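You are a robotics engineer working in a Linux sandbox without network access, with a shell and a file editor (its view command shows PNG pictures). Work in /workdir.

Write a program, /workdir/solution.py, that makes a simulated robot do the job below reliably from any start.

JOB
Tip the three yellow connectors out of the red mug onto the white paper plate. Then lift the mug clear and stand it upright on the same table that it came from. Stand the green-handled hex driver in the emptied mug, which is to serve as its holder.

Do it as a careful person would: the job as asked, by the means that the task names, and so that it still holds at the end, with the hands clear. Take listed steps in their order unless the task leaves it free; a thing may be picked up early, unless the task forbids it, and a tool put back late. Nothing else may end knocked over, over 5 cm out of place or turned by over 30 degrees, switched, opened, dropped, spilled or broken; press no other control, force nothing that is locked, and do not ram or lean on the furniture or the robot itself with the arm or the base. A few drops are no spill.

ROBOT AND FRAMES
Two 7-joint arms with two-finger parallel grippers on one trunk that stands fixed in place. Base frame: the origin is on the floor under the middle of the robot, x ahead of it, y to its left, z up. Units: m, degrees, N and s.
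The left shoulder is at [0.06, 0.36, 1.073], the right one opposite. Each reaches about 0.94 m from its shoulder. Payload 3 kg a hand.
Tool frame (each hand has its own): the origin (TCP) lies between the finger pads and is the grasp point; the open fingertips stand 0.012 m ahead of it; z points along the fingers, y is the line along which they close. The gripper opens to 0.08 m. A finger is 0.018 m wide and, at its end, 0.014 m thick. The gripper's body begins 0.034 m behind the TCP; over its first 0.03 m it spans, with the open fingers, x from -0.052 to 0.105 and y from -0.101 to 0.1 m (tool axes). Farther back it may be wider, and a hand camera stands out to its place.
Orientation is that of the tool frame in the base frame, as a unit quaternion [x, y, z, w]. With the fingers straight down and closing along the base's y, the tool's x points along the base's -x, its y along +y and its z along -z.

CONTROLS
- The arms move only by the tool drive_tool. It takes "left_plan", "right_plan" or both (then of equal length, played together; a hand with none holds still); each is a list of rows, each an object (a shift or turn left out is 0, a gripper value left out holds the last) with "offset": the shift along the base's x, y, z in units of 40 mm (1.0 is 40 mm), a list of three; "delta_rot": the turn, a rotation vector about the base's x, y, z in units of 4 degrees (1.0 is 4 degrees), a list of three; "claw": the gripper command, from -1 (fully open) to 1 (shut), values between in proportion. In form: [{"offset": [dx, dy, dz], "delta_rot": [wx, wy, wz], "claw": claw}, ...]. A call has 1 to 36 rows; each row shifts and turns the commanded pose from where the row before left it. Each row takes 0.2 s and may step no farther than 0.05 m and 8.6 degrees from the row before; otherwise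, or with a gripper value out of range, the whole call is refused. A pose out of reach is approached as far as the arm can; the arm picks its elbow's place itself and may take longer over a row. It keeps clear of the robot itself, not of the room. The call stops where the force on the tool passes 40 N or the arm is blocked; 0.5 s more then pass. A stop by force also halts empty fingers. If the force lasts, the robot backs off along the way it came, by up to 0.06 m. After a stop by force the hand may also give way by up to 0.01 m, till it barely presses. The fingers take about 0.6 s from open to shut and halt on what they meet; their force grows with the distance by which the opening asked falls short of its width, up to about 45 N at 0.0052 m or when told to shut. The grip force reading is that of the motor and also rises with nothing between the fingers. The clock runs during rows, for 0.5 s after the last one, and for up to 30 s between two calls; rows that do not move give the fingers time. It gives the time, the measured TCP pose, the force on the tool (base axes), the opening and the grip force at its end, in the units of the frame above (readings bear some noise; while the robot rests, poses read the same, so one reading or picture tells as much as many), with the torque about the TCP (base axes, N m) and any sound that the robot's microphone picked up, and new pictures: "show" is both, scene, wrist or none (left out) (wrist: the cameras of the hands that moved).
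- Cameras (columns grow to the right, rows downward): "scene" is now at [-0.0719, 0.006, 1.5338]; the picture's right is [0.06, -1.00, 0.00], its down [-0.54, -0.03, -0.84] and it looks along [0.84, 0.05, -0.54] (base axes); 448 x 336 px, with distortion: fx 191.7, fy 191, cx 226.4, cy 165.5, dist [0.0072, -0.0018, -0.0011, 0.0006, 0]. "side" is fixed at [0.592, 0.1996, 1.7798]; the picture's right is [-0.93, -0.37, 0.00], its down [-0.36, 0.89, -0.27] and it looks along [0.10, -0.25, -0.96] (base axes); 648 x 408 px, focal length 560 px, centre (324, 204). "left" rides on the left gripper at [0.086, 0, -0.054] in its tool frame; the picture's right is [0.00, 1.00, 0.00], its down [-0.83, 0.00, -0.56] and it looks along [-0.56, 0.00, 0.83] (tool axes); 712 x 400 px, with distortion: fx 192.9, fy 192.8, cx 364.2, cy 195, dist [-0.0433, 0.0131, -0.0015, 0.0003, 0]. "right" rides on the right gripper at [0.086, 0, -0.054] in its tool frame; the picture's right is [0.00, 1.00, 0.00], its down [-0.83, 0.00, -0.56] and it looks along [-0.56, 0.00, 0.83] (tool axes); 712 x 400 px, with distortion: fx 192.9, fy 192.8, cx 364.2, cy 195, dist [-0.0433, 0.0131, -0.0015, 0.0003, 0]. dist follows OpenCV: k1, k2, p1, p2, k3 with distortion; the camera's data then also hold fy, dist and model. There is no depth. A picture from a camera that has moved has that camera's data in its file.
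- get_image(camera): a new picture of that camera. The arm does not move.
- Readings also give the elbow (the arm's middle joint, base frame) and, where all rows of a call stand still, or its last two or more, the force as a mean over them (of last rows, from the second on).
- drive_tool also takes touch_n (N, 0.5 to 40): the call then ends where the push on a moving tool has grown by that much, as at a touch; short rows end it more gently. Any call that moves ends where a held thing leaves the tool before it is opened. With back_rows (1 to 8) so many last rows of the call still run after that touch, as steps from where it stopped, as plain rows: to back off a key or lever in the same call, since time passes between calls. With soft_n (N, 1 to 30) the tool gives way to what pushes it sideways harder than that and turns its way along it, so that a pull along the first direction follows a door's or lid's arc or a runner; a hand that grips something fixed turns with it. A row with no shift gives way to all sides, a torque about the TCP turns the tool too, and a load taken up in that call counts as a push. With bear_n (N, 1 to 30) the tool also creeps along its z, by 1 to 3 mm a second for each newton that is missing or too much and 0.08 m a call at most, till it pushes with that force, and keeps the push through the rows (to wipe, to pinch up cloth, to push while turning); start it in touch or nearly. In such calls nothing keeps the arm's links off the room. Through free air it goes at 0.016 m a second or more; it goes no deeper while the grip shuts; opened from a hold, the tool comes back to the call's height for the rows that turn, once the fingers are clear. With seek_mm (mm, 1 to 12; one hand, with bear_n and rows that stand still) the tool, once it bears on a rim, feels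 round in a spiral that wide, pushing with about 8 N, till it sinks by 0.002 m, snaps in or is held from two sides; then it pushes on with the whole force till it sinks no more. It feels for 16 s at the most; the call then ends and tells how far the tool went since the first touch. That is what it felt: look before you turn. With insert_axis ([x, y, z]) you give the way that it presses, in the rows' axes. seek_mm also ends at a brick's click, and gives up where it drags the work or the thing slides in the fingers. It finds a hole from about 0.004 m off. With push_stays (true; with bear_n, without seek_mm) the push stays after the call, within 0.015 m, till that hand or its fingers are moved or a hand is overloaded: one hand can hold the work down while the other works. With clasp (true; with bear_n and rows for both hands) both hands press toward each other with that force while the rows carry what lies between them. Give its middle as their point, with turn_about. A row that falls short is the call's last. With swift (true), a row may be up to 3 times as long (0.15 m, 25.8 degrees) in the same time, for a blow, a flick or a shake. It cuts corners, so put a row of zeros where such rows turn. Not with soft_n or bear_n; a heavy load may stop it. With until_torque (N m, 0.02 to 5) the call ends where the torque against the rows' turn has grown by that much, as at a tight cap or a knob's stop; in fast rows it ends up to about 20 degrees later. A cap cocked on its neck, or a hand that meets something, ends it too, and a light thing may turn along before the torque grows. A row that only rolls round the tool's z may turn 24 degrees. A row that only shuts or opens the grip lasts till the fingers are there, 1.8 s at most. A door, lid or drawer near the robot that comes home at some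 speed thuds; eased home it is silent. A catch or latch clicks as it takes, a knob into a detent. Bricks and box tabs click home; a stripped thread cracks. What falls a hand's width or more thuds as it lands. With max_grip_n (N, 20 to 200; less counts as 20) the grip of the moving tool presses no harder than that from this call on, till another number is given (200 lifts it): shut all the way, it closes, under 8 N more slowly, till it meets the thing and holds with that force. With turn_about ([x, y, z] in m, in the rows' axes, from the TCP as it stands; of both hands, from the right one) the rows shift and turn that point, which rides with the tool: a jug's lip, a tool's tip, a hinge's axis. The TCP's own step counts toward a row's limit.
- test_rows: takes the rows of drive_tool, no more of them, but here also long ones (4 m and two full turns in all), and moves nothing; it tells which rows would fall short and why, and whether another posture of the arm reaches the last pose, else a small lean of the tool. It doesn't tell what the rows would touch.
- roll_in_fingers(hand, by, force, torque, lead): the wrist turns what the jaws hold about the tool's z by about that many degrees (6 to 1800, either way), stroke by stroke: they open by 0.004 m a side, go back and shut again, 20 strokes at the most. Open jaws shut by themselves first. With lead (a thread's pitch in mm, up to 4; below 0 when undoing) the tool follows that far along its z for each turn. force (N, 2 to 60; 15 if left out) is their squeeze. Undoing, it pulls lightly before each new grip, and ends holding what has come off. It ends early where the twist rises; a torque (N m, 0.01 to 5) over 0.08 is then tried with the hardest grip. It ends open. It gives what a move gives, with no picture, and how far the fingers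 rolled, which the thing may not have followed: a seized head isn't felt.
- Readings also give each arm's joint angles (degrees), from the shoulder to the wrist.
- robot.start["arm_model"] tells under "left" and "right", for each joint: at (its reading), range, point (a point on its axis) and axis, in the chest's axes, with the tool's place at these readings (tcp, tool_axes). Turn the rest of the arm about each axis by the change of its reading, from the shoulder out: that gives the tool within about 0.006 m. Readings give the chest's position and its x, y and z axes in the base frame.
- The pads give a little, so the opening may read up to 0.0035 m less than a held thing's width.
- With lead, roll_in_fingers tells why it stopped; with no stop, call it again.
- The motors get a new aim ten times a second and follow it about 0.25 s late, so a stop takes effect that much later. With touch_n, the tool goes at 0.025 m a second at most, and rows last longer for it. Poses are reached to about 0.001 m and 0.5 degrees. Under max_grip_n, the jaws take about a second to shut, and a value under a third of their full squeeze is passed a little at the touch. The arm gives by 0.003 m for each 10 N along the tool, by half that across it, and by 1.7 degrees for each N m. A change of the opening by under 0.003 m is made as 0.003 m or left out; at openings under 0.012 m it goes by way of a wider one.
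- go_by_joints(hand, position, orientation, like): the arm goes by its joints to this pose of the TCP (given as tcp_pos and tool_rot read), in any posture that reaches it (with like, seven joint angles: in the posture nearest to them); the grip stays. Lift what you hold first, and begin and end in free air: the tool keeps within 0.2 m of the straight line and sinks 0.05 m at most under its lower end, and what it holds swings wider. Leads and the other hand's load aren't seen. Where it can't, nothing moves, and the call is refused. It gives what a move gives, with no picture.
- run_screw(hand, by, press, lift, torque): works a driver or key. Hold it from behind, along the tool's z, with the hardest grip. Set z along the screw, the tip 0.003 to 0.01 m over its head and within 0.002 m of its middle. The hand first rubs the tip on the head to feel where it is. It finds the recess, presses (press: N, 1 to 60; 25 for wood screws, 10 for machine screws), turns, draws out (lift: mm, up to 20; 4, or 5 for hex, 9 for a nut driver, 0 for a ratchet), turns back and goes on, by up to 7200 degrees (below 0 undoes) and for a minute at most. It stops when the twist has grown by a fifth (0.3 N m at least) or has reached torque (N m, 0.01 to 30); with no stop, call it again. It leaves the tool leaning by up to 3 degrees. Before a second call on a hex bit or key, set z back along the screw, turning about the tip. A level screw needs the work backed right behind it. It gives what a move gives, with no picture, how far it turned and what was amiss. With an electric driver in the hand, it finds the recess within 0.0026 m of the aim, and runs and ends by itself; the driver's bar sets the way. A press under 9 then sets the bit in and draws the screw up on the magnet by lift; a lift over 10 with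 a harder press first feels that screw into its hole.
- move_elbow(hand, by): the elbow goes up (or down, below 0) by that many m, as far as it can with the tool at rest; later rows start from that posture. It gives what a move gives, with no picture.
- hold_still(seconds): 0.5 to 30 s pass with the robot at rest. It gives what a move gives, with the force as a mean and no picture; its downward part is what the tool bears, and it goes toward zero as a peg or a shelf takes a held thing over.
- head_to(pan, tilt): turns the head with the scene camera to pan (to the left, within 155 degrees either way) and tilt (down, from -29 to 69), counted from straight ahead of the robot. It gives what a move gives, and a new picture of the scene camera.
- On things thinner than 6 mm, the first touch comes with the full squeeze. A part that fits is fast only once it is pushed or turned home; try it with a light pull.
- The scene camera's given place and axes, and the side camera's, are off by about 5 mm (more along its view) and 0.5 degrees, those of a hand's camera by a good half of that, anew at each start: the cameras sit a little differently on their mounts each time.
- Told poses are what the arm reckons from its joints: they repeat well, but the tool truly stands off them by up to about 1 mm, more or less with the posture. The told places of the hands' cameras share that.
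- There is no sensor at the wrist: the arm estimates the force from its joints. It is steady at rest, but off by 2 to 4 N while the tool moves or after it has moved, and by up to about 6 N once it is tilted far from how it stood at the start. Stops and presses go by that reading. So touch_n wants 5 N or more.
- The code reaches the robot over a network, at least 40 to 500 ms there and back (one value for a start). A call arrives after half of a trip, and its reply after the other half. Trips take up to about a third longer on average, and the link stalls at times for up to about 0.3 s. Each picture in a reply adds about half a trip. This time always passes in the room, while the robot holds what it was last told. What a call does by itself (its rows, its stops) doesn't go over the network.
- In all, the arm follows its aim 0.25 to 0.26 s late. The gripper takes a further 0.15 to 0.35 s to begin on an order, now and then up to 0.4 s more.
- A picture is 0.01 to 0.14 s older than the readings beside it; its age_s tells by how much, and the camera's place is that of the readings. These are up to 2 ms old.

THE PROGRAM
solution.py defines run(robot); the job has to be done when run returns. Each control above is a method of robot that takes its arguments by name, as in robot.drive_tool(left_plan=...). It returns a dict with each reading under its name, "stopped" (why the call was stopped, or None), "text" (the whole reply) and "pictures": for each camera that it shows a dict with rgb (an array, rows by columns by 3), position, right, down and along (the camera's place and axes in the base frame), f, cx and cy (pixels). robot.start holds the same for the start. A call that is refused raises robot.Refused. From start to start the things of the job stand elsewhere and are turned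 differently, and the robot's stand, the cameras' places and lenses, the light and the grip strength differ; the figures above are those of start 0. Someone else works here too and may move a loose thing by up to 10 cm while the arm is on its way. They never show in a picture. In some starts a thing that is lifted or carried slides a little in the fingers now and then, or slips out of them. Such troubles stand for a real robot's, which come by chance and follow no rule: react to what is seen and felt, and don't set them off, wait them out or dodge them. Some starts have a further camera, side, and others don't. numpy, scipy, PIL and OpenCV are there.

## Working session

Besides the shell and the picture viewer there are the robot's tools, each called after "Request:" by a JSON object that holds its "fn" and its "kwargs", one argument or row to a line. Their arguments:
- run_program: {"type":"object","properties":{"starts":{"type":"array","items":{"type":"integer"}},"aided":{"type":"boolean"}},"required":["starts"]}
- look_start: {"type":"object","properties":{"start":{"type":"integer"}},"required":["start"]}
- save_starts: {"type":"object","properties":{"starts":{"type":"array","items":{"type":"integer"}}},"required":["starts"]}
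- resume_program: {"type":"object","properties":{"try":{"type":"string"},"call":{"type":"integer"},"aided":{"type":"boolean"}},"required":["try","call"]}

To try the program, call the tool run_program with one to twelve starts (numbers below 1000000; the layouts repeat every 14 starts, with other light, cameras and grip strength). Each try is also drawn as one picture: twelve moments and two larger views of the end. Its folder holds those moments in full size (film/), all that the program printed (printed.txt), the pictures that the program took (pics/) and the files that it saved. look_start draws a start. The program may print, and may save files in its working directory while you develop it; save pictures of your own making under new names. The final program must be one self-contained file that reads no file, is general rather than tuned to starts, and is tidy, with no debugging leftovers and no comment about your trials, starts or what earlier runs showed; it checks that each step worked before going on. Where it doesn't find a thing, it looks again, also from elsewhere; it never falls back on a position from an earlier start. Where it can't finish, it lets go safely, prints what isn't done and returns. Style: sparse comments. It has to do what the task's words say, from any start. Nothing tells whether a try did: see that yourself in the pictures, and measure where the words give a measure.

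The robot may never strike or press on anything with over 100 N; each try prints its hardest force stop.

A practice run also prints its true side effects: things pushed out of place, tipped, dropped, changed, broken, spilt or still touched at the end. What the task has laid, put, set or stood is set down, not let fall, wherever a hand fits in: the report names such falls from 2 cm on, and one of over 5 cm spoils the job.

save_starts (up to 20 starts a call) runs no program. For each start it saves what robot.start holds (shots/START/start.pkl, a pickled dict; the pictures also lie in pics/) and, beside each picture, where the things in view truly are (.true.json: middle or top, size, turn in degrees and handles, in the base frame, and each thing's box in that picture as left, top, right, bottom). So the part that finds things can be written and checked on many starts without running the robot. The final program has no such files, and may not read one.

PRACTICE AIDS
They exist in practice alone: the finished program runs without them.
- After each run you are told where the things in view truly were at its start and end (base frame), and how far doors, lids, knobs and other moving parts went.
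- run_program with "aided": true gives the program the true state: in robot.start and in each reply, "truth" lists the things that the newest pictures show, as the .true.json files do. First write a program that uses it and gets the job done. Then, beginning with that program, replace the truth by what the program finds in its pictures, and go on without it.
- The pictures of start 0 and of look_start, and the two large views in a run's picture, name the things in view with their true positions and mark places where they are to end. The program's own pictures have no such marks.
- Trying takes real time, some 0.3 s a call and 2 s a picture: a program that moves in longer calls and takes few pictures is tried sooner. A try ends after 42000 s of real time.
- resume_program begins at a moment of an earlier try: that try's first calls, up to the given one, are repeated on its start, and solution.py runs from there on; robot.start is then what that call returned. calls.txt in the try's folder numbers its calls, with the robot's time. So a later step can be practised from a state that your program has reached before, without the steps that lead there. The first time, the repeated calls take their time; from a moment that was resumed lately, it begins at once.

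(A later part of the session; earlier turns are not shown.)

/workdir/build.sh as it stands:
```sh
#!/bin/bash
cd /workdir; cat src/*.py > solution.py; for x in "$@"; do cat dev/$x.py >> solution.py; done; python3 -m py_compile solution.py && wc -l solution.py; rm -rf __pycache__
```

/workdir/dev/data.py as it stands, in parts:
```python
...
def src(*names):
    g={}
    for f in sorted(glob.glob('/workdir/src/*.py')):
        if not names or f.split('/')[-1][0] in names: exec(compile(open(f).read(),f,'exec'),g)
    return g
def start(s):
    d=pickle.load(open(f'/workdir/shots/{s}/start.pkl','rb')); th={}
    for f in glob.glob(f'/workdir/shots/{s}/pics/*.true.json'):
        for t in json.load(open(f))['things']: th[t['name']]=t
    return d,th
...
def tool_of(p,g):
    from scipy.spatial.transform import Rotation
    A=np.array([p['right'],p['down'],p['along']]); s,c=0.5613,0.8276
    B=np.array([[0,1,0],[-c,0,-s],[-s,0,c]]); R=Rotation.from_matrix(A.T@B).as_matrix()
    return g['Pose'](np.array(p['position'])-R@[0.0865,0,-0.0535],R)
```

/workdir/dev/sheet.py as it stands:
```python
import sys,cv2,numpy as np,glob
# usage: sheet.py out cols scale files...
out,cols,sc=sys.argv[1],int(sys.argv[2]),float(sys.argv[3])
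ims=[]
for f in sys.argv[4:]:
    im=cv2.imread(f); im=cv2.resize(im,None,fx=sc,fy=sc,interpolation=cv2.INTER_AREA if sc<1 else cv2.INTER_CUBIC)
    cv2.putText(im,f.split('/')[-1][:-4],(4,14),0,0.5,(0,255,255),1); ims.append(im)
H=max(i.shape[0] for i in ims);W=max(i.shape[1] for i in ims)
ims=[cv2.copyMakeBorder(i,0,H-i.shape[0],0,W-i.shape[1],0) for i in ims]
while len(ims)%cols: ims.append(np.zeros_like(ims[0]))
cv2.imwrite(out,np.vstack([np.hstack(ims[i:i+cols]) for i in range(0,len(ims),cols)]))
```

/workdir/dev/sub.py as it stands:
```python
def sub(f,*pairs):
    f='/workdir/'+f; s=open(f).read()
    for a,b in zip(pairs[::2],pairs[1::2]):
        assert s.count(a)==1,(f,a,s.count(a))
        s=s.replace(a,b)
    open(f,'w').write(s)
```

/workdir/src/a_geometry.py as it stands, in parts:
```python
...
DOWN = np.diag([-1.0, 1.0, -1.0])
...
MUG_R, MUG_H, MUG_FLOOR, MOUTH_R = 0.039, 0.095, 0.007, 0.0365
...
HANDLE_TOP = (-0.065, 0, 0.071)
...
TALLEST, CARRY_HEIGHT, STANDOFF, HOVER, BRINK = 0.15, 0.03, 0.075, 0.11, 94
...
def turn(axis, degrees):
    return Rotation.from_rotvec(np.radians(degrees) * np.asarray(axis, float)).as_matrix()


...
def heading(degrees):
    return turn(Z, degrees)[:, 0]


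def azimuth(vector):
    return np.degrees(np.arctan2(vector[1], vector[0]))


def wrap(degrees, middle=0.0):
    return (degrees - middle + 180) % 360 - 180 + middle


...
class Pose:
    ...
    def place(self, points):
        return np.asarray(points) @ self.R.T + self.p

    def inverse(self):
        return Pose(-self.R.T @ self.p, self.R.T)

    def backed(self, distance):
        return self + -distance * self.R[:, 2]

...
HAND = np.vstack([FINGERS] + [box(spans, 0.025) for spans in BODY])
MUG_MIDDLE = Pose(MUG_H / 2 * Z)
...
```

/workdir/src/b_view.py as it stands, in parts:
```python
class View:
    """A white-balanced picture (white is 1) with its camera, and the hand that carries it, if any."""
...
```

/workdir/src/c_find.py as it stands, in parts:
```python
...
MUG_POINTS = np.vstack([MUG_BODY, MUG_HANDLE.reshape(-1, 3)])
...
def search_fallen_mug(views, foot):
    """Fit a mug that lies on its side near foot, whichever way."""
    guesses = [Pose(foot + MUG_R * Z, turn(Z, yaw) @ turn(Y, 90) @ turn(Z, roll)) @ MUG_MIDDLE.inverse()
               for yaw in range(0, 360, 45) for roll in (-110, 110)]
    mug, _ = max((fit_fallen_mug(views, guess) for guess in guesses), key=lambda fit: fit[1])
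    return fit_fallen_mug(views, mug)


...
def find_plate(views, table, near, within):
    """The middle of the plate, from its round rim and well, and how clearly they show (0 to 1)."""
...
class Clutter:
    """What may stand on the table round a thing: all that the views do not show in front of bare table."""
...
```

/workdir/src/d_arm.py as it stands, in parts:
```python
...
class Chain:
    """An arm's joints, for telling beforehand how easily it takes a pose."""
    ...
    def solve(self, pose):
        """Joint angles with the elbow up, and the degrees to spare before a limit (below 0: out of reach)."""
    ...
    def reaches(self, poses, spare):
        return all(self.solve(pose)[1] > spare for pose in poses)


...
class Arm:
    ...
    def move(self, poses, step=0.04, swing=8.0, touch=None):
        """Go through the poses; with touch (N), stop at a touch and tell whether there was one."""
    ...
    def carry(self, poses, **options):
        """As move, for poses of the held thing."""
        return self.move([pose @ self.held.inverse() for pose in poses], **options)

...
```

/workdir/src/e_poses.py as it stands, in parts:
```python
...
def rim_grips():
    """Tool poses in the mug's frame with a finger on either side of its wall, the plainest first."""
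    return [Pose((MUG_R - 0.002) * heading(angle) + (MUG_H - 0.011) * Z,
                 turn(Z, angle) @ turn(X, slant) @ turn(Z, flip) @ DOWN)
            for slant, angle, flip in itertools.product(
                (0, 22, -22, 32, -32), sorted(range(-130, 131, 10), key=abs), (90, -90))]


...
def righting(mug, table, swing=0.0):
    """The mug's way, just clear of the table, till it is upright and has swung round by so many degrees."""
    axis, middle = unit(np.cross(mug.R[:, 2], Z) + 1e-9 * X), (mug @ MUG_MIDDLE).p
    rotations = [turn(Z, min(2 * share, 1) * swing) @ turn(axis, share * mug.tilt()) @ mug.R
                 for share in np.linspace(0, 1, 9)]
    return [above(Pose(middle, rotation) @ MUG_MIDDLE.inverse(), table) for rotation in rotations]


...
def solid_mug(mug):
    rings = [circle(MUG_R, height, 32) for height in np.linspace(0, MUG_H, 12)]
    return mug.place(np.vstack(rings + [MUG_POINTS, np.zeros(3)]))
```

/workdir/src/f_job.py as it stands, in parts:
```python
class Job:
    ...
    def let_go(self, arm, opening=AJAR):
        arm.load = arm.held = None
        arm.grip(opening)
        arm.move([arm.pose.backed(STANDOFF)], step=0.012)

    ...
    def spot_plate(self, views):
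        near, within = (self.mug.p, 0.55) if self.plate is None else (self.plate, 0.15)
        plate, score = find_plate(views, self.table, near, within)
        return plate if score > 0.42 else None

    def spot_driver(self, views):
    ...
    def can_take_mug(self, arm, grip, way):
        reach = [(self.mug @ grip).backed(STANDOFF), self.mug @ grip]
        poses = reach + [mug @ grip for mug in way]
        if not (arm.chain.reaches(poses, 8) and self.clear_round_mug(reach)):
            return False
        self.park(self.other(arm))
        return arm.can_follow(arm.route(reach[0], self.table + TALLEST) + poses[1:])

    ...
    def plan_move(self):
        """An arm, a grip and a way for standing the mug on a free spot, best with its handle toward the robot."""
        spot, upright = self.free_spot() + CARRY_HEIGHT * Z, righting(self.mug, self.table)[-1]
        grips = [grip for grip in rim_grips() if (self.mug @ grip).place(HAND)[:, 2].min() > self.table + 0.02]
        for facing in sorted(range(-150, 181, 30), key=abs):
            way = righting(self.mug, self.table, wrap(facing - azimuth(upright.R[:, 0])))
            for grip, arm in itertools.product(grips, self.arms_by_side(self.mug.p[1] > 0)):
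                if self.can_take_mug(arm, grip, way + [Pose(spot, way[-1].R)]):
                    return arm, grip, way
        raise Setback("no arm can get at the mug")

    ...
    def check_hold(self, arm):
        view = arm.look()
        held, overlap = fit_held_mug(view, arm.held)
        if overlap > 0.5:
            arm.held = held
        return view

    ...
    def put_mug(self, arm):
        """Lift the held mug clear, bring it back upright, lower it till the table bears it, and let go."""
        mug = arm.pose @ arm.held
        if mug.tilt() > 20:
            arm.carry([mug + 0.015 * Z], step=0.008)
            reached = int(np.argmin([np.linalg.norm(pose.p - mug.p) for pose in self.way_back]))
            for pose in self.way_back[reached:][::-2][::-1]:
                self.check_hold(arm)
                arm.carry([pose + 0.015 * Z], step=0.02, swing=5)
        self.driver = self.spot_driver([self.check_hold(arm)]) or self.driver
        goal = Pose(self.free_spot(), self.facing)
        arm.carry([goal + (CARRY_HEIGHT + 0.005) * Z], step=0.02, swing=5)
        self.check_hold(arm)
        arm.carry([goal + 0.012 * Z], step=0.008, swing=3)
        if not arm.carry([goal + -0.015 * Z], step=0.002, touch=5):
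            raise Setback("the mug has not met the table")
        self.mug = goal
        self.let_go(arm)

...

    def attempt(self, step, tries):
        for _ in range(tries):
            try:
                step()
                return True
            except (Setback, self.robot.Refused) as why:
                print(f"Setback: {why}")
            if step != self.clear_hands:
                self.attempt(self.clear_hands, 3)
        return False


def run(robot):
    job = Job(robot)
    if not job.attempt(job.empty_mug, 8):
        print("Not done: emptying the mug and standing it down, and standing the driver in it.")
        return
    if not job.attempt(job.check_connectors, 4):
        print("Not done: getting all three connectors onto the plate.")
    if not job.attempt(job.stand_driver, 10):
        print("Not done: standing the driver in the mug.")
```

```bash
cd /workdir && for s in 0 1 4 5 9; do echo == $s; grep -A14 DROPPED runs/016_start$s/log.txt | cut -c1-170; done; ls runs/016_start4 runs/016_start4/pics | head -60
```

```text
== 0
34s c23 DROPPED 31.3314257727888 0.0
34s c23 pour SETBACK it slipped out of the fingers (emulated)
34s c23 empty_mug SETBACK it slipped out of the fingers (emulated)
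39s c25 clear_hands done 
39s c27 refit_mug ov 0.00 [716, 71, 740] yaw 1 tilt 0 | err [260, 104, 757] true yaw 135.0 tilt 89 
39s c27 search_mug ov 0.00 [493, -46, 739] yaw 0 tilt 0 | err [37, -13, 755] true yaw 135.0 tilt 89 (1.0)
39s c27 search_fallen_mug ov 0.00 [520, -80, 778] yaw -2 tilt 90 | err [78, 0, 729] true yaw 135.0 tilt 89 (3.7)
39s c27 spot_mug None (4.8)
48s c31 refit_mug ov 0.00 [707, 69, 740] yaw 0 tilt 0 | err [251, 102, 757] true yaw 135.0 tilt 89 
48s c31 search_mug ov 0.00 [474, -32, 739] yaw 12 tilt 0 | err [18, -3, 755] true yaw 135.0 tilt 89 
48s c31 search_fallen_mug ov 0.00 [451, -44, 778] yaw -84 tilt 90 | err [60, 9, 735] true yaw 135.0 tilt 89 (3.2)
48s c31 spot_mug None (4.0)
56s c35 refit_mug ov 0.00 [718, 71, 740] yaw -11 tilt 0 | err [262, 107, 757] true yaw 135.0 tilt 89 
56s c35 search_mug ov 0.00 [446, -45, 739] yaw 79 tilt 0 | err [5, -31, 755] true yaw 135.0 tilt 89 
56s c35 search_fallen_mug ov 0.00 [524, -103, 778] yaw 38 tilt 90 | err [48, -40, 732] true yaw 135.0 tilt 89 (2.9)
== 1
31s c23 DROPPED 35.25414933869684 0.0
31s c23 pour SETBACK it slipped out of the fingers (emulated)
31s c23 empty_mug SETBACK it slipped out of the fingers (emulated)
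36s c25 clear_hands done 
36s c27 refit_mug ov 0.34 [719, -106, 741] yaw -31 tilt 0 | err [-15, 27, 17] true yaw 169.0 tilt 89 
36s c27 search_mug ov 0.39 [736, -125, 736] yaw -15 tilt 0 | err [-1, 3, 13] true yaw 169.0 tilt 89 
36s c27 search_fallen_mug ov 0.80 [725, -171, 775] yaw -9 tilt 90 | err [-2, 2, -3] true yaw 169.0 tilt 89 (2.1)
36s c27 spot_mug [725, -171, 775] yaw -9 tilt 90 | err [-2, 2, -3] true yaw 169.0 tilt 89 (2.7)
36s c27 find_plate [741, -403, 736] err [0, -1] score 0.63 
36s c27 spot_driver [786, 75, 745] yaw 142 tilt -0 | err [-3, 0, -3] true yaw 143.0 tilt 0 
36s c27 free_spot [0, 0, -3] 
36s c27 plan_move SETBACK no arm can get at the mug
36s c27 empty_mug SETBACK no arm can get at the mug
36s c27 clear_hands done 
36s c29 refit_mug ov 0.80 [726, -171, 775] yaw -9 tilt 90 | err [-2, 2, -3] true yaw 169.0 tilt 89 
== 4
54s c39 DROPPED 29.79275953055982 0.0
54s c39 put_mug SETBACK it slipped out of the fingers (emulated)
54s c39 empty_mug SETBACK it slipped out of the fingers (emulated)
59s c41 clear_hands done 
59s c43 refit_mug ov 0.37 [683, -23, 741] yaw -19 tilt 0 | err [-1, 0, 18] true yaw 167.0 tilt 89 
59s c43 search_mug ov 0.39 [682, -17, 739] yaw 16 tilt 0 | err [-3, -5, 16] true yaw 167.0 tilt 89 
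59s c43 search_fallen_mug ov 0.76 [667, -69, 778] yaw -14 tilt 90 | err [-5, -1, 0] true yaw 167.0 tilt 89 (2.1)
59s c43 spot_mug [667, -69, 778] yaw -14 tilt 90 | err [-5, -1, 0] true yaw 167.0 tilt 89 (2.6)
59s c43 find_plate [664, -299, 739] err [-6, -4] score 0.62 
59s c43 spot_driver [624, 316, 748] yaw -4 tilt -0 | err [-2, -3, 0] true yaw -4.0 tilt 0 
59s c43 free_spot [0, 0, -2] 
59s c43 plan_move SETBACK no arm can get at the mug
59s c43 empty_mug SETBACK no arm can get at the mug
59s c43 clear_hands done 
59s c45 refit_mug ov 0.76 [667, -69, 778] yaw -14 tilt 90 | err [-5, -2, 0] true yaw 167.0 tilt 89 
== 5
34s c23 DROPPED 35.25412387131116 0.0
34s c23 pour SETBACK it slipped out of the fingers (emulated)
34s c23 empty_mug SETBACK it slipped out of the fingers (emulated)
39s c25 clear_hands done 
39s c27 refit_mug ov 0.40 [683, -8, 741] yaw 17 tilt 0 | err [1, -8, 17] true yaw 165.0 tilt 89 
39s c27 search_mug ov 0.38 [685, -10, 737] yaw 12 tilt 0 | err [2, -9, 14] true yaw 165.0 tilt 89 
39s c27 search_fallen_mug ov 0.76 [669, -56, 776] yaw -14 tilt 90 | err [0, -1, -3] true yaw 165.0 tilt 89 (1.9)
39s c27 spot_mug [669, -56, 776] yaw -14 tilt 90 | err [0, -1, -3] true yaw 165.0 tilt 89 (2.5)
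39s c27 find_plate [666, -236, 737] err [9, 255] score 0.12 
46s c31 find_plate [658, -234, 737] err [1, 257] score 0.10 
50s c35 find_plate [658, -228, 737] err [1, 263] score 0.11 
55s c39 find_plate [672, -232, 737] err [15, 259] score 0.11 
61s c43 find_plate [626, -222, 737] err [-31, 269] score 0.10 
67s c47 find_plate [804, -280, 737] err [147, 211] score 0.10 
67s c47 empty_mug SETBACK the plate is not to be seen
== 9
32s c23 DROPPED 46.99999999999999 0.0
32s c23 pour SETBACK it slipped out of the fingers (emulated)
32s c23 empty_mug SETBACK it slipped out of the fingers (emulated)
37s c25 clear_hands done 
37s c27 refit_mug ov 0.00 [660, 74, 740] yaw -8 tilt 0 | err [288, 714, 757] true yaw -132.0 tilt 89 
37s c27 search_mug ov 0.00 [394, -618, 737] yaw 0 tilt 0 | err [21, 20, 753] true yaw -132.0 tilt 89 
37s c27 search_fallen_mug ov 0.00 [346, -618, 776] yaw -90 tilt 90 | err [40, 38, 738] true yaw -132.0 tilt 89 
37s c27 spot_mug None 
41s c31 refit_mug ov 0.00 [657, 71, 740] yaw 1 tilt 0 | err [284, 709, 757] true yaw -132.0 tilt 89 
41s c31 search_mug ov 0.00 [303, -608, 737] yaw -15 tilt 0 | err [-69, 35, 753] true yaw -132.0 tilt 89 
41s c31 search_fallen_mug ov 0.00 [250, -648, 776] yaw -85 tilt 90 | err [-58, 6, 730] true yaw -132.0 tilt 89 (1.3)
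41s c31 spot_mug None (1.9)
46s c35 refit_mug ov 0.00 [657, 67, 740] yaw -21 tilt 0 | err [286, 712, 757] true yaw -132.0 tilt 89 
46s c35 search_mug ov 0.00 [310, -730, 737] yaw -23 tilt 0 | err [-62, -85, 753] true yaw -132.0 tilt 89 
46s c35 search_fallen_mug ov 0.00 [304, -725, 776] yaw -35 tilt 90 | err [-29, -44, 728] true yaw -132.0 tilt 89 (1.1)
runs/016_start4:
calls.txt
clutter002.png
clutter007.png
clutter043.png
clutter045.png
clutter047.png
clutter049.png
clutter051.png
clutter053.png
clutter055.png
film
film.png
log.txt
pics
printed.txt
solution.py

runs/016_start4/pics:
000_left.json
000_left.png
000_right.json
000_right.png
000_scene.json
000_scene.png
000_side.json
000_side.png
001_left.json
001_left.png
002_right.json
002_right.png
009_right.json
009_right.png
012_right.json
012_right.png
014_right.json
014_right.png
017_right.json
017_right.png
020_right.json
020_right.png
023_right.json
023_right.png
025_right.json
025_right.png
028_right.json
028_right.png
030_right.json
030_right.png
033_right.json
033_right.png
035_right.json
035_right.png
037_right.json
037_right.png
040_right.json
040_right.png
042_right.json
042_right.png
051_left.json
```

```bash
cd /workdir && cat dev/data.py && cat dev/t8.py && python3 dev/sheet.py view/v.png 2 1 runs/016_start4/pics/051_left.png runs/016_start4/pics/05[12]_right.png runs/016_start4/clutter043.png; ls runs/016_start4/pics | tail -30
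```

```text
import pickle,json,glob,sys,numpy as np
def src(*names):
    g={}
    for f in sorted(glob.glob('/workdir/src/*.py')):
        if not names or f.split('/')[-1][0] in names: exec(compile(open(f).read(),f,'exec'),g)
    return g
def start(s):
    d=pickle.load(open(f'/workdir/shots/{s}/start.pkl','rb')); th={}
    for f in glob.glob(f'/workdir/shots/{s}/pics/*.true.json'):
        for t in json.load(open(f))['things']: th[t['name']]=t
    return d,th
def picture(f):
    import cv2
    p=json.load(open(f[:-4]+'.json')); p['rgb']=cv2.imread(f)[...,::-1].copy(); return p
def tool_of(p,g):
    from scipy.spatial.transform import Rotation
    A=np.array([p['right'],p['down'],p['along']]); s,c=0.5613,0.8276
    B=np.array([[0,1,0],[-c,0,-s],[-s,0,c]]); R=Rotation.from_matrix(A.T@B).as_matrix()
    return g['Pose'](np.array(p['position'])-R@[0.0865,0,-0.0535],R)
from data import *
import cv2,re
g=src('a','b','c','d','e'); globals().update(g)
d,th=start(0)
for h,sd in (('left',1),('right',-1)):
    C=Chain(d,h)
    for x in (0.62,0.66,0.71,0.76):
        print(h,x,[round(C.solve(watching(np.array([x,y*sd,.74]),45*sd,88,0.26))[1]) for y in (0,0.03,0.07,0.15)])
# pour pictures: what the lower threshold sees
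for d in sorted(glob.glob('/workdir/runs/015_*'))[:8]:
    L=open(d+'/log.txt').read(); calls=open(d+'/calls.txt').read(); o=[]
    fs=sorted(glob.glob(d+'/pics/*right.png'))[6:14]
    for f in fs:
        p=picture(f); t=tool_of(p,g); v=View(p,t,0.014); v=View(p,t,0.014)
        held,ov=fit_held_mug(v,handle_grip(35).inverse()); m=t@held
        mouth=v.outline(m.place(circle(MOUTH_R-0.003,MUG_H)))
        o.append(f"{m.tilt():.0f}:{[int(b[0]) for b in blobs(v.yellow(0.16)&mouth,4)][:2]}/{0.004*mouth.sum()+4:.0f}")
    print(d[-3:],*o)
    if d.endswith('125'): cv2.imwrite('/workdir/view/a.png',np.vstack([np.hstack([cv2.imread(f)[:330,160:560] for f in fs[i:i+4]]) for i in (0,4)]))
042_right.json
042_right.png
051_left.json
051_left.png
052_right.json
052_right.png
053_left.json
053_left.png
055_right.json
055_right.png
056_left.json
056_left.png
057_right.json
057_right.png
058_left.json
058_left.png
060_right.json
060_right.png
061_left.json
061_left.png
062_right.json
062_right.png
063_left.json
063_left.png
065_right.json
065_right.png
066_left.json
066_left.png
067_right.json
067_right.png
```

View /workdir/view/v.png

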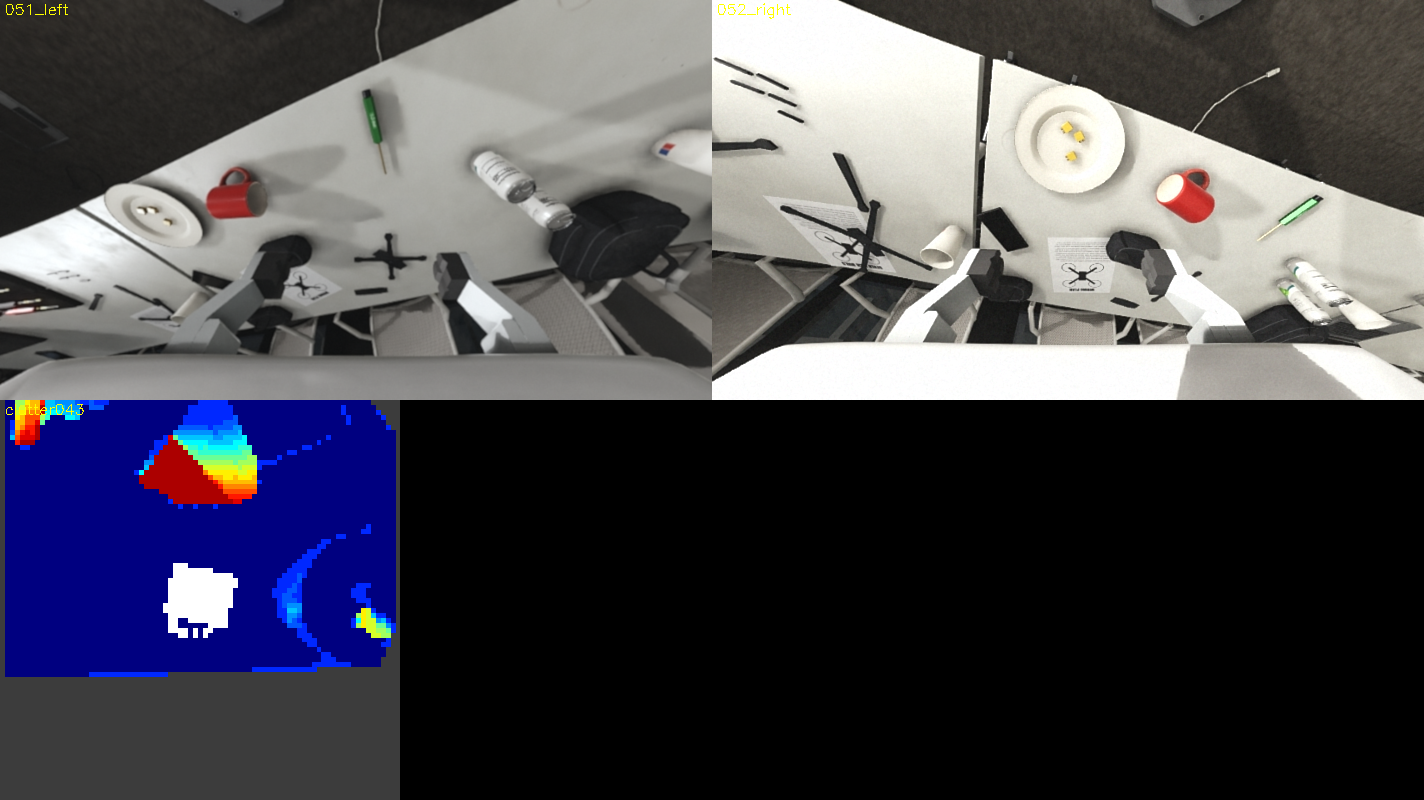

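```bash
cd /workdir/dev && cat > t10.py <<'E'
from data import *
g=src('a','b','c','d','e'); globals().update(g)
d,th=start(4)
R=np.stack([heading(-14)*np.cos(np.radians(-20))+Z*np.sin(np.radians(-20)),np.zeros(3),heading(76)],1); R[:,1]=np.cross(R[:,2],R[:,0])
for sign in (1,-1):
  R=np.stack([heading(-14)*np.cos(np.radians(sign*25))+Z*np.sin(np.radians(sign*25)),np.zeros(3),heading(76)],1); R[:,1]=np.cross(R[:,2],R[:,0])
  mug=Pose([0.667,-0.069,0.779],R)
  print('lowest',mug.place(MUG_POINTS)[:,2].min())
  grips=[gr for gr in rim_grips() if (mug@gr).place(HAND)[:,2].min()>0.76]
  print(len(grips))
  for h in ('left','right'):
    C=Chain(d,h)
    a=[gr for gr in grips if C.reaches([mug@gr,(mug@gr).backed(STANDOFF)],8)]
    print(h,len(a),[ (np.round((mug@gr).R[:,2],2).tolist(), round(C.solve(mug@gr)[1])) for gr in grips[:6]])
    up=righting(mug,0.74)[-1]
    for facing in range(-150,181,30):
        way=righting(mug,0.74,wrap(facing-azimuth(up.R[:,0])))
        b=[gr for gr in a if C.reaches([m@gr for m in way],8)]
        print('  ',facing,len(b),end=';')
    print()
E
python3 t10.py
```

```text
lowest 0.7400371193583075
2
left 2 [([-0.19, -0.91, -0.37], 32), ([-0.16, -0.83, -0.53], 36)]
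   -150 0;   -120 0;   -90 1;   -60 2;   -30 0;   0 0;   30 0;   60 0;   90 1;   120 0;   150 0;   180 0;
right 0 [([-0.19, -0.91, -0.37], -1), ([-0.16, -0.83, -0.53], -1)]
   -150 0;   -120 0;   -90 0;   -60 0;   -30 0;   0 0;   30 0;   60 0;   90 0;   120 0;   150 0;   180 0;
lowest 0.7400371193583075
2
left 2 [([-0.19, -0.91, -0.37], 32), ([-0.16, -0.83, -0.53], 36)]
   -150 0;   -120 0;   -90 0;   -60 0;   -30 2;   0 1;   30 0;   60 0;   90 0;   120 0;   150 2;   180 1;
right 0 [([-0.19, -0.91, -0.37], -1), ([-0.16, -0.83, -0.53], -1)]
   -150 0;   -120 0;   -90 0;   -60 0;   -30 0;   0 0;   30 0;   60 0;   90 0;   120 0;   150 0;   180 0;
```

```bash
cd /workdir/dev && cat > t10.py <<'E'
from data import *
g=src('a','b','c','d','e'); globals().update(g)
for run,s,foot,table in (('016_start4',4,[.667,-.02,.739],.739),('016_start1',1,[.73,-.125,.7362],.7362)):
  d,th=start(s)
  fs=sorted(glob.glob(f'/workdir/runs/{run}/pics/*png'))
  fs=[[f for f in fs if h in f][-1] for h in ('left','right')]
  views=[View(p,tool_of(p,g),0.08) for p in map(picture,fs)]
  mug,ov=search_fallen_mug(views,np.array(foot)); print(ov,mug.p,mug.R.round(2))
  cl=Clutter(views,table,solid_mug(mug))
  print([ (round((mug@gr).place(HAND)[:,2].min()-table,3)) for gr in sorted(rim_grips(),key=lambda gr:-(mug@gr).place(HAND)[:,2].min())[:10]])
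  grips=[gr for gr in rim_grips() if (mug@gr).place(HAND)[:,2].min()>table+0.02]
  print(len(grips))
  for h in ('left','right'):
    C=Chain(d,h)
    a=[gr for gr in grips if C.reaches([mug@gr,(mug@gr).backed(STANDOFF)],8)]
    print(h,len(a))
    up=righting(mug,0.74)[-1]
    for facing in range(-150,181,30):
        way=righting(mug,0.74,wrap(facing-azimuth(up.R[:,0])))
        b=[gr for gr in a if C.reaches([m@gr for m in way],8)]
        print('  ',facing,len(b),end=';')
    print()
E
python3 t10.py
```

```text
0.7274556 [ 0.66762868 -0.07203236  0.778     ] [[ 0.87  0.43  0.25]
 [-0.22 -0.11  0.97]
 [ 0.45 -0.89  0.  ]]
[np.float64(0.025), np.float64(0.021), np.float64(0.019), np.float64(0.018), np.float64(0.015), np.float64(0.008), np.float64(0.008), np.float64(0.004), np.float64(0.001), np.float64(0.001)]
2
left 2
   -150 0;   -120 0;   -90 1;   -60 1;   -30 0;   0 0;   30 0;   60 0;   90 1;   120 1;   150 0;   180 0;
right 0
   -150 0;   -120 0;   -90 0;   -60 0;   -30 0;   0 0;   30 0;   60 0;   90 0;   120 0;   150 0;   180 0;
0.8035246 [ 0.72611568 -0.1727922   0.7752    ] [[ 0.91  0.38  0.16]
 [-0.15 -0.06  0.99]
 [ 0.38 -0.92  0.  ]]
[np.float64(0.025), np.float64(0.024), np.float64(0.02), np.float64(0.015), np.float64(0.012), np.float64(0.009), np.float64(0.008), np.float64(0.003), np.float64(0.002), np.float64(-0.002)]
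2
left 0
   -150 0;   -120 0;   -90 0;   -60 0;   -30 0;   0 0;   30 0;   60 0;   90 0;   120 0;   150 0;   180 0;
right 0
   -150 0;   -120 0;   -90 0;   -60 0;   -30 0;   0 0;   30 0;   60 0;   90 0;   120 0;   150 0;   180 0;
```

```bash
cd /workdir/dev && cat > t10.py <<'E'
from data import *
import time
g=src('a','b','c','d','e'); globals().update(g)
d,th=start(4)
C={h:Chain(d,h) for h in ('left','right')}
def rg(slants,step):
    return [Pose((MUG_R - 0.002) * heading(angle) + (MUG_H - 0.011) * Z,
                 turn(Z, angle) @ turn(X, slant) @ turn(Z, flip) @ DOWN)
            for slant, angle, flip in itertools.product(slants, sorted(range(-130, 131, step), key=abs), (90, -90))]
for name,G,m,sp in (('old',rg((0,22,-22,32,-32),10),0.02,8),('new',rg((0,22,-22,35,-35,48,-48),10),0.012,8)):
  for x in (0.66,0.73):
    o=''
    for yaw in range(0,360,30):
      for roll in (-115,115):
        mug=Pose([x,-0.05,0.779],turn(Z,yaw)@turn(Y,90)@turn(Z,roll))@MUG_MIDDLE.inverse()
        if mug.place(MUG_POINTS)[:,2].min()<0.735 or mug.place(HANDLE_TOP)[2]>0.779: mug=Pose([x,-0.05,0.779],turn(Z,yaw)@turn(Y,90)@turn(Z,roll))@MUG_MIDDLE.inverse()
        grips=[gr for gr in G if (mug@gr).place(HAND)[:,2].min()>0.74+m]
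        up=righting(mug,0.74)[-1]; ok=0
        for h in C:
          a=[gr for gr in grips if C[h].reaches([mug@gr,(mug@gr).backed(STANDOFF)],sp)]
          for facing in range(-150,181,30):
            if ok or not a: break
            way=righting(mug,0.74,wrap(facing-azimuth(up.R[:,0]))); way=way+[Pose([x,0.02,0.77],way[-1].R)]
            ok=any(C[h].reaches([mm@gr for mm in way[::-1]],sp) for gr in a)
        o+='#' if ok else '.'
      o+=' '
    print(name,x,o,len(grips))
E
time python3 t10.py
```

```text
old 0.66 .. .. ## ## ## ## ## ## ## ## ## ..  2
old 0.73 .. .. .. ## ## ## ## #. ## ## .. ..  2
new 0.66 .. .. ## ## ## ## ## ## ## ## ## ##  10
new 0.73 .. .. ## ## ## ## ## ## ## ## ## ..  10
real	0m6.942s
user	0m7.086s
sys	0m0.027s
```

```bash
cd /workdir && python3 - <<'E'
import sys; sys.path.insert(0,'dev')
from sub import sub
sub('src/e_poses.py','(0, 22, -22, 32, -32)','(0, 22, -22, 35, -35, 48, -48)')
sub('src/f_job.py','min() > self.table + 0.02]','min() > self.table + 0.012]',
'''        near, within = (self.mug.p, 0.55) if self.plate is None else (self.plate, 0.15)
        plate, score = find_plate(views, self.table, near, within)
        return plate if score > 0.42 else None
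''','''        for near, within in ((self.plate, 0.15), (self.home, 0.55)):
            if near is not None:
                plate, score = find_plate(views, self.table, near, within)
                if score > 0.42:
                    return plate
        return None
''')
E
cat > dev/odd.py <<'E'

# ---- dev: emulate odd states: pour short of the plate (stray), then mug turned ----
_pouring, _O = pouring, {}
def pouring(plate, yaw, tilt):
    return _pouring(plate + STRAY_SHIFT * heading(yaw), yaw, tilt) 
STRAY_SHIFT = 0.075
E
./build.sh probe drop
```

```text
1290 solution.py
```

Request:
{"fn": "run_program", "kwargs": {
  "starts": [1,4,5]
}}

```text
start 1: the program ran to its end; ended at 59 s after 39 calls; force stops 0; side effects: tea mug tipped; picture: runs/017_start1/film.png
truly, at the start (base frame, m): mug middle [0.642, -0.03, 0.787], turned 180.0 degrees; paper plate middle [0.735, -0.366, 0.749], turned 95.0 degrees; power connector middle [0.646, -0.038, 0.751], turned 0.0 degrees; power connector middle [0.674, -0.038, 0.751], turned 0.0 degrees; power connector middle [0.66, -0.015, 0.751], turned 0.0 degrees; second window-side table top top [0.925, 0.313, 0.74], turned -88.0 degrees; hex driver middle [0.762, 0.095, 0.748], turned 143.0 degrees
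truly, at the end (base frame, m): mug middle [0.719, -0.121, 0.771], turned 168.0 degrees; paper plate middle [0.741, -0.413, 0.749], turned 90.0 degrees; power connector middle [0.733, -0.132, 0.749], turned -12.0 degrees; power connector middle [0.723, -0.151, 0.756], turned 139.0 degrees; power connector middle [0.74, -0.16, 0.756], turned 176.0 degrees; second window-side table top top [0.925, 0.313, 0.74], turned -88.0 degrees; hex driver middle [0.762, 0.095, 0.748], turned 143.0 degrees; slim can middle [0.782, 0.466, 0.807], turned 55.0 degrees; slim can middle [0.876, 0.541, 0.807], turned 13.0 degrees
Setback: it slipped out of the fingers (emulated)
Setback: no arm can get at the mug
Setback: no arm can get at the mug
Setback: no arm can get at the mug
Setback: no arm can get at the mug
Setback: no arm can get at the mug
Setback: no arm can get at the mug
Setback: no arm can get at the mug
Not done: emptying the mug and standing it down, and standing the driver in it.

start 4: the program ran to its end; ended at 140 s after 108 calls; force stops 0; side effects: tea mug tipped; connector on the floor; paper plate was pushed out of place; tea mug is still touched; picture: runs/017_start4/film.png
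truly, at the start (base frame, m): mug middle [0.642, 0.02, 0.787], turned 180.0 degrees; paper plate middle [0.669, -0.264, 0.749], turned 69.0 degrees; power connector middle [0.646, 0.012, 0.751], turned 0.0 degrees; power connector middle [0.674, 0.012, 0.751], turned 0.0 degrees; power connector middle [0.66, 0.035, 0.751], turned 0.0 degrees; second window-side table top top [0.925, 0.363, 0.74], turned -88.0 degrees; hex driver middle [0.659, 0.316, 0.748], turned -4.0 degrees; slim can middle [0.782, 0.516, 0.807], turned 55.0 degrees
truly, at the end (base frame, m): mug middle [0.558, -0.083, 0.826], turned 149.0 degrees; paper plate middle [0.684, -0.405, 0.749], turned 52.0 degrees; power connector middle [0.647, -0.097, 0.744], turned 81.0 degrees; power connector middle [0.608, -0.183, 0.748], turned -173.0 degrees; power connector middle [0.549, 0.196, 0.008], turned -45.0 degrees; second window-side table top top [0.925, 0.363, 0.74], turned -88.0 degrees; hex driver middle [0.659, 0.316, 0.748], turned -4.0 degrees; tool pouch middle [0.887, -0.027, 0.791], turned 90.0 degrees
Setback: it slipped out of the fingers (emulated)
Setback: the left arm fell short: 
Setback: the left arm fell short: 
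Setback: the left arm fell short: 
Setback: the left arm fell short: 
Setback: the right arm fell short: 
Setback: the left arm fell short: 
Setback: the left arm fell short: 
Setback: the left arm fell short: 
Setback: the right arm fell short: 
Setback: the left arm fell short: 
Setback: the left arm fell short: 
Setback: the left arm fell short: 
Setback: the right arm fell short: 
Setback: the left arm fell short: 
Setback: the left arm fell short: 
Setback: the left arm fell short: 
Setback: the right arm fell short: 
Setback: the left arm fell short: 
Setback: the left arm fell short: 
Setback: the left arm fell short: 
Setback: the right arm fell short: 
Setback: the left arm fell short: 
Setback: the left arm fell short: 
Setback: the left arm fell short: 
Setback: the right arm fell short: 
Setback: the left arm fell short: 
Setback: the left arm fell short: 
Setback: the left arm fell short: 
Not done: emptying the mug and standing it down, and standing the driver in it.

start 5: the program ran to its end; ended at 288 s after 199 calls; force stops 0; side effects: paper plate was pushed out of place; picture: runs/017_start5/film.png
truly, at the start (base frame, m): mug middle [0.642, -0.03, 0.787], turned 180.0 degrees; paper plate middle [0.669, -0.229, 0.749], turned 95.0 degrees; power connector middle [0.646, -0.038, 0.751], turned 0.0 degrees; power connector middle [0.674, -0.038, 0.751], turned 0.0 degrees; power connector middle [0.66, -0.015, 0.751], turned 0.0 degrees; second window-side table top top [0.925, 0.313, 0.74], turned -88.0 degrees; hex driver middle [0.621, 0.374, 0.748], turned -4.0 degrees
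truly, at the end (base frame, m): mug middle [0.641, -0.029, 0.787], turned -179.0 degrees; paper plate middle [0.656, -0.367, 0.749], turned 83.0 degrees; power connector middle [0.682, -0.322, 0.753], turned -77.0 degrees; power connector middle [0.642, -0.374, 0.749], turned 49.0 degrees; power connector middle [0.66, -0.352, 0.749], turned -37.0 degrees; second window-side table top top [0.925, 0.313, 0.74], turned -88.0 degrees; hex driver middle [0.659, -0.044, 0.82], turned 90.0 degrees; tool pouch middle [0.887, -0.077, 0.791], turned 90.0 degrees
Setback: it slipped out of the fingers (emulated)
Setback: the driver is not where it was
```

```bash
cd /workdir && grep -A40 DROPPED runs/017_start4/log.txt | cut -c1-190
```

```text
53s c39 DROPPED 29.93375994793311 0.0
53s c39 put_mug SETBACK it slipped out of the fingers (emulated)
53s c39 empty_mug SETBACK it slipped out of the fingers (emulated)
59s c41 clear_hands done 
59s c43 refit_mug ov 0.50 [601, -70, 741] yaw 22 tilt 0 
59s c43 search_mug ov 0.53 [580, -79, 735] yaw 35 tilt 0 
59s c43 search_fallen_mug ov 0.87 [615, -107, 774] yaw -104 tilt 90 (1.8)
59s c43 spot_mug [615, -107, 774] yaw -104 tilt 90 (2.5)
59s c43 find_plate [680, -410, 735] score 0.51 
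59s c43 spot_driver [624, 316, 744] yaw -4 tilt -0 
59s c43 free_spot [10, 0, -6] 
59s c44 plan_move ('left', 'p [35, -13, 84] z [-0.25 -0.7  -0.67] x [ 0.23  0.63 -0.74]', np.float64(-1.7492011355968656e-14)) 
69s c47 refit_mug ov 0.94 [617, -106, 774] yaw -107 tilt 90 
72s c50 refit_mug ov 0.94 [616, -106, 774] yaw -107 tilt 90 
74s c52 refit_mug ov 0.93 [617, -106, 774] yaw -107 tilt 90 
76s c54 refit_mug ov 0.93 [618, -107, 774] yaw -108 tilt 90 
79s c56 take_mug table 0.7354 w 0.0062 
80s c58 fit_held_mug ov 0.99 tcp in mug [34, -13, 85] [617, -108, 816] yaw -108 tilt 88 
82s c60 fit_held_mug ov 0.99 tcp in mug [34, -13, 85] [615, -108, 820] yaw -104 tilt 90 
84s c62 fit_held_mug ov 0.99 tcp in mug [35, -13, 86] [608, -73, 813] yaw -54 tilt 68 
86s c63 put_mug SETBACK the left arm fell short: 
86s c63 empty_mug SETBACK the left arm fell short: 
87s c64 put_mug SETBACK the left arm fell short: 
87s c64 clear_hands SETBACK the left arm fell short: 
88s c65 put_mug SETBACK the left arm fell short: 
88s c65 clear_hands SETBACK the left arm fell short: 
89s c66 put_mug SETBACK the left arm fell short: 
89s c66 clear_hands SETBACK the left arm fell short: 
89s c68 refit_mug ov 0.54 [608, -86, 774] yaw -104 tilt 90 
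89s c68 search_mug ov 0.27 [507, -69, 735] yaw 91 tilt 0 
89s c68 search_fallen_mug ov 0.53 [599, -108, 774] yaw 51 tilt 90 (3.0)
89s c68 spot_mug None (3.7)
95s c70 empty_mug SETBACK the right arm fell short: 
96s c71 put_mug SETBACK the left arm fell short: 
96s c71 clear_hands SETBACK the left arm fell short: 
97s c72 put_mug SETBACK the left arm fell short: 
97s c72 clear_hands SETBACK the left arm fell short: 
97s c73 put_mug SETBACK the left arm fell short: 
97s c73 clear_hands SETBACK the left arm fell short: 
97s c75 refit_mug ov 0.55 [609, -85, 774] yaw -105 tilt 90 
97s c75 search_mug ov 0.28 [507, -67, 735] yaw 91 tilt 0 
```

View /workdir/runs/017_start4/film.png

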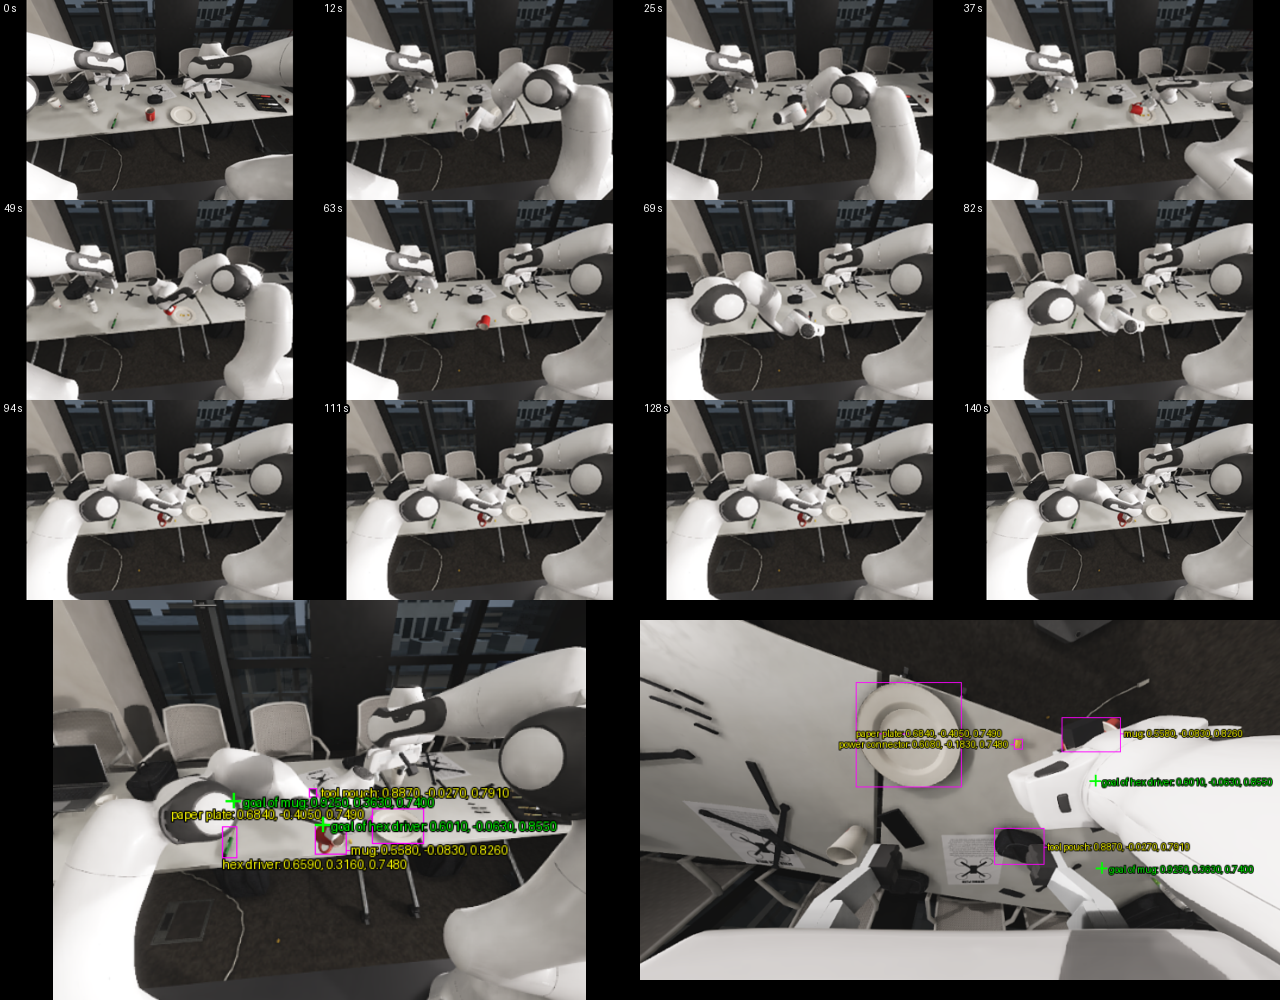

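```bash
cd /workdir && sed -n 58,72p runs/017_start4/calls.txt | cut -c1-400; grep -A14 DROPPED runs/017_start1/log.txt | cut -c1-170;  grep -A25 DROPPED runs/017_start5/log.txt | cut -c1-170
```

```text
58 80.0 s get_image
59 81.5 s drive_tool
60 81.6 s get_image
61 84.5 s drive_tool
62 84.6 s get_image
63 86.5 s drive_tool
64 87.3 s drive_tool
65 88.1 s drive_tool
66 88.9 s drive_tool
67 89.0 s get_image
68 89.3 s get_image
69 93.9 s drive_tool
70 95.0 s drive_tool
71 95.8 s drive_tool
72 96.6 s drive_tool
31s c23 DROPPED 35.25414331014011 0.0
31s c23 pour SETBACK it slipped out of the fingers (emulated)
31s c23 empty_mug SETBACK it slipped out of the fingers (emulated)
36s c25 clear_hands done 
36s c27 refit_mug ov 0.44 [735, -140, 741] yaw -34 tilt 0 
36s c27 search_mug ov 0.41 [738, -109, 738] yaw 49 tilt 0 
36s c27 search_fallen_mug ov 0.81 [725, -169, 777] yaw -11 tilt 90 (1.8)
36s c27 spot_mug [725, -169, 777] yaw -11 tilt 90 (2.4)
36s c27 find_plate [739, -413, 738] score 0.63 
36s c27 spot_driver [785, 76, 746] yaw 143 tilt -0 
36s c27 free_spot [0, 0, -2] 
36s c27 plan_move SETBACK no arm can get at the mug
36s c27 empty_mug SETBACK no arm can get at the mug
36s c27 clear_hands done 
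36s c29 refit_mug ov 0.81 [725, -169, 777] yaw -11 tilt 90 
34s c23 DROPPED 35.254124071983064 0.0
34s c23 pour SETBACK it slipped out of the fingers (emulated)
34s c23 empty_mug SETBACK it slipped out of the fingers (emulated)
39s c25 clear_hands done 
39s c27 refit_mug ov 0.40 [689, -2, 740] yaw 13 tilt 0 
39s c27 search_mug ov 0.38 [691, 0, 737] yaw 12 tilt 0 
39s c27 search_fallen_mug ov 0.77 [678, -46, 776] yaw -12 tilt 90 (1.9)
39s c27 spot_mug [678, -46, 776] yaw -12 tilt 90 (2.4)
39s c27 find_plate [654, -366, 737] score 0.58 
39s c27 spot_driver [590, 375, 746] yaw -5 tilt -0 
39s c27 free_spot [0, 0, -4] 
39s c28 plan_move ('left', 'p [35, 13, 84] z [-0.13  0.35 -0.93] x [ 0.32 -0.87 -0.37]', np.float64(-59.999999999999986)) 
48s c31 refit_mug ov 0.90 [678, -47, 776] yaw -11 tilt 90 
51s c34 refit_mug ov 0.94 [678, -47, 776] yaw -11 tilt 90 
53s c36 refit_mug ov 0.95 [678, -46, 776] yaw -11 tilt 90 
55s c38 refit_mug ov 0.95 [678, -44, 776] yaw -11 tilt 90 
58s c40 take_mug table 0.7375 w 0.0062 
59s c42 fit_held_mug ov 0.98 tcp in mug [35, 12, 82] [682, -46, 818] yaw -10 tilt 90 
61s c44 fit_held_mug ov 0.99 tcp in mug [34, 12, 82] [678, -45, 822] yaw -11 tilt 90 
63s c46 fit_held_mug ov 0.98 tcp in mug [34, 12, 83] [670, -40, 815] yaw -34 tilt 67 
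66s c48 fit_held_mug ov 0.98 tcp in mug [34, 12, 82] [667, -25, 805] yaw -54 tilt 45 
68s c50 fit_held_mug ov 0.98 tcp in mug [34, 12, 82] [677, -15, 795] yaw -58 tilt 23 
70s c52 fit_held_mug ov 0.98 tcp in mug [34, 13, 83] [687, 1, 782] yaw -61 tilt 0 
70s c52 spot_driver None 
70s c52 free_spot [0, 0, -4] 
72s c54 fit_held_mug ov 0.98 tcp in mug [33, 14, 83] [661, -32, 773] yaw -61 tilt 1 
```

```bash
cd /workdir && python3 - <<'E'
import sys; sys.path.insert(0,'dev')
from sub import sub
sub('src/f_job.py',
'''            for pose in self.way_back[reached:][::-2][::-1]:
                self.check_hold(arm)
                arm.carry([pose + 0.015 * Z], step=0.02, swing=5)
''','''            for first in range(reached, len(self.way_back), 2):
                self.check_hold(arm)
                arm.carry([pose + 0.015 * Z for pose in self.way_back[first:first + 2]], step=0.02, swing=5)
''',
'''    def attempt(self, step, tries):
        for _ in range(tries):
            try:
                step()
                return True
            except (Setback, self.robot.Refused) as why:
                print(f"Setback: {why}")
            if step != self.clear_hands:
                self.attempt(self.clear_hands, 3)
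        return False
''','''    def lower_loads(self):
        """Set down what the hands hold just where it is."""
        for arm in self.arms:
            if arm.load is not None:
                height = (arm.pose @ arm.held).place(arm.load)[:, 2].min() - self.table
                arm.move([arm.pose + -(height + 0.015) * Z], step=0.004, touch=5)
                self.let_go(arm)

    def recover(self):
        if not self.attempt(self.clear_hands, 2):
            self.attempt(self.lower_loads, 2)
            self.attempt(self.clear_hands, 2)

    def attempt(self, step, tries, remedy=None):
        for _ in range(tries):
            try:
                step()
                return True
            except (Setback, self.robot.Refused) as why:
                print(f"Setback: {why}")
            if remedy:
                remedy()
        return False
''',
'job.attempt(job.empty_mug, 8)','job.attempt(job.empty_mug, 8, job.recover)',
'job.attempt(job.check_connectors, 4)','job.attempt(job.check_connectors, 4, job.recover)',
'job.attempt(job.stand_driver, 10)','job.attempt(job.stand_driver, 10, job.recover)')
E
cat > dev/odd.py <<'E'

# ---- dev: emulate odd states: mug first stood down turned, then poured too far (strays) ----
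_pouring, _O, _pp, _pm = pouring, {}, Job.plan_pour, Job.plan_move
def pouring(plate, yaw, tilt):
    return _pouring(plate + 0.095 * heading(yaw), yaw, tilt)
def _opp(self):
    return _pp(self) if 'turned' in _O else None
def _opm(self):
    if 'turned' in _O: return _pm(self)
    _O['turned'] = 1
    rng = np.random.default_rng(int(self.robot.start['left_tcp_pos'][2] * 1e4))
    way = righting(self.mug, self.table, rng.choice([-150, -110, -75, 75, 110, 150]))
    for grip, arm in itertools.product(rim_grips(), self.arms):
        if self.can_take_mug(arm, grip, way): return arm, grip, way
Job.plan_pour, Job.plan_move = _opp, _opm
E
./build.sh probe odd
```

```text
1297 solution.py
```

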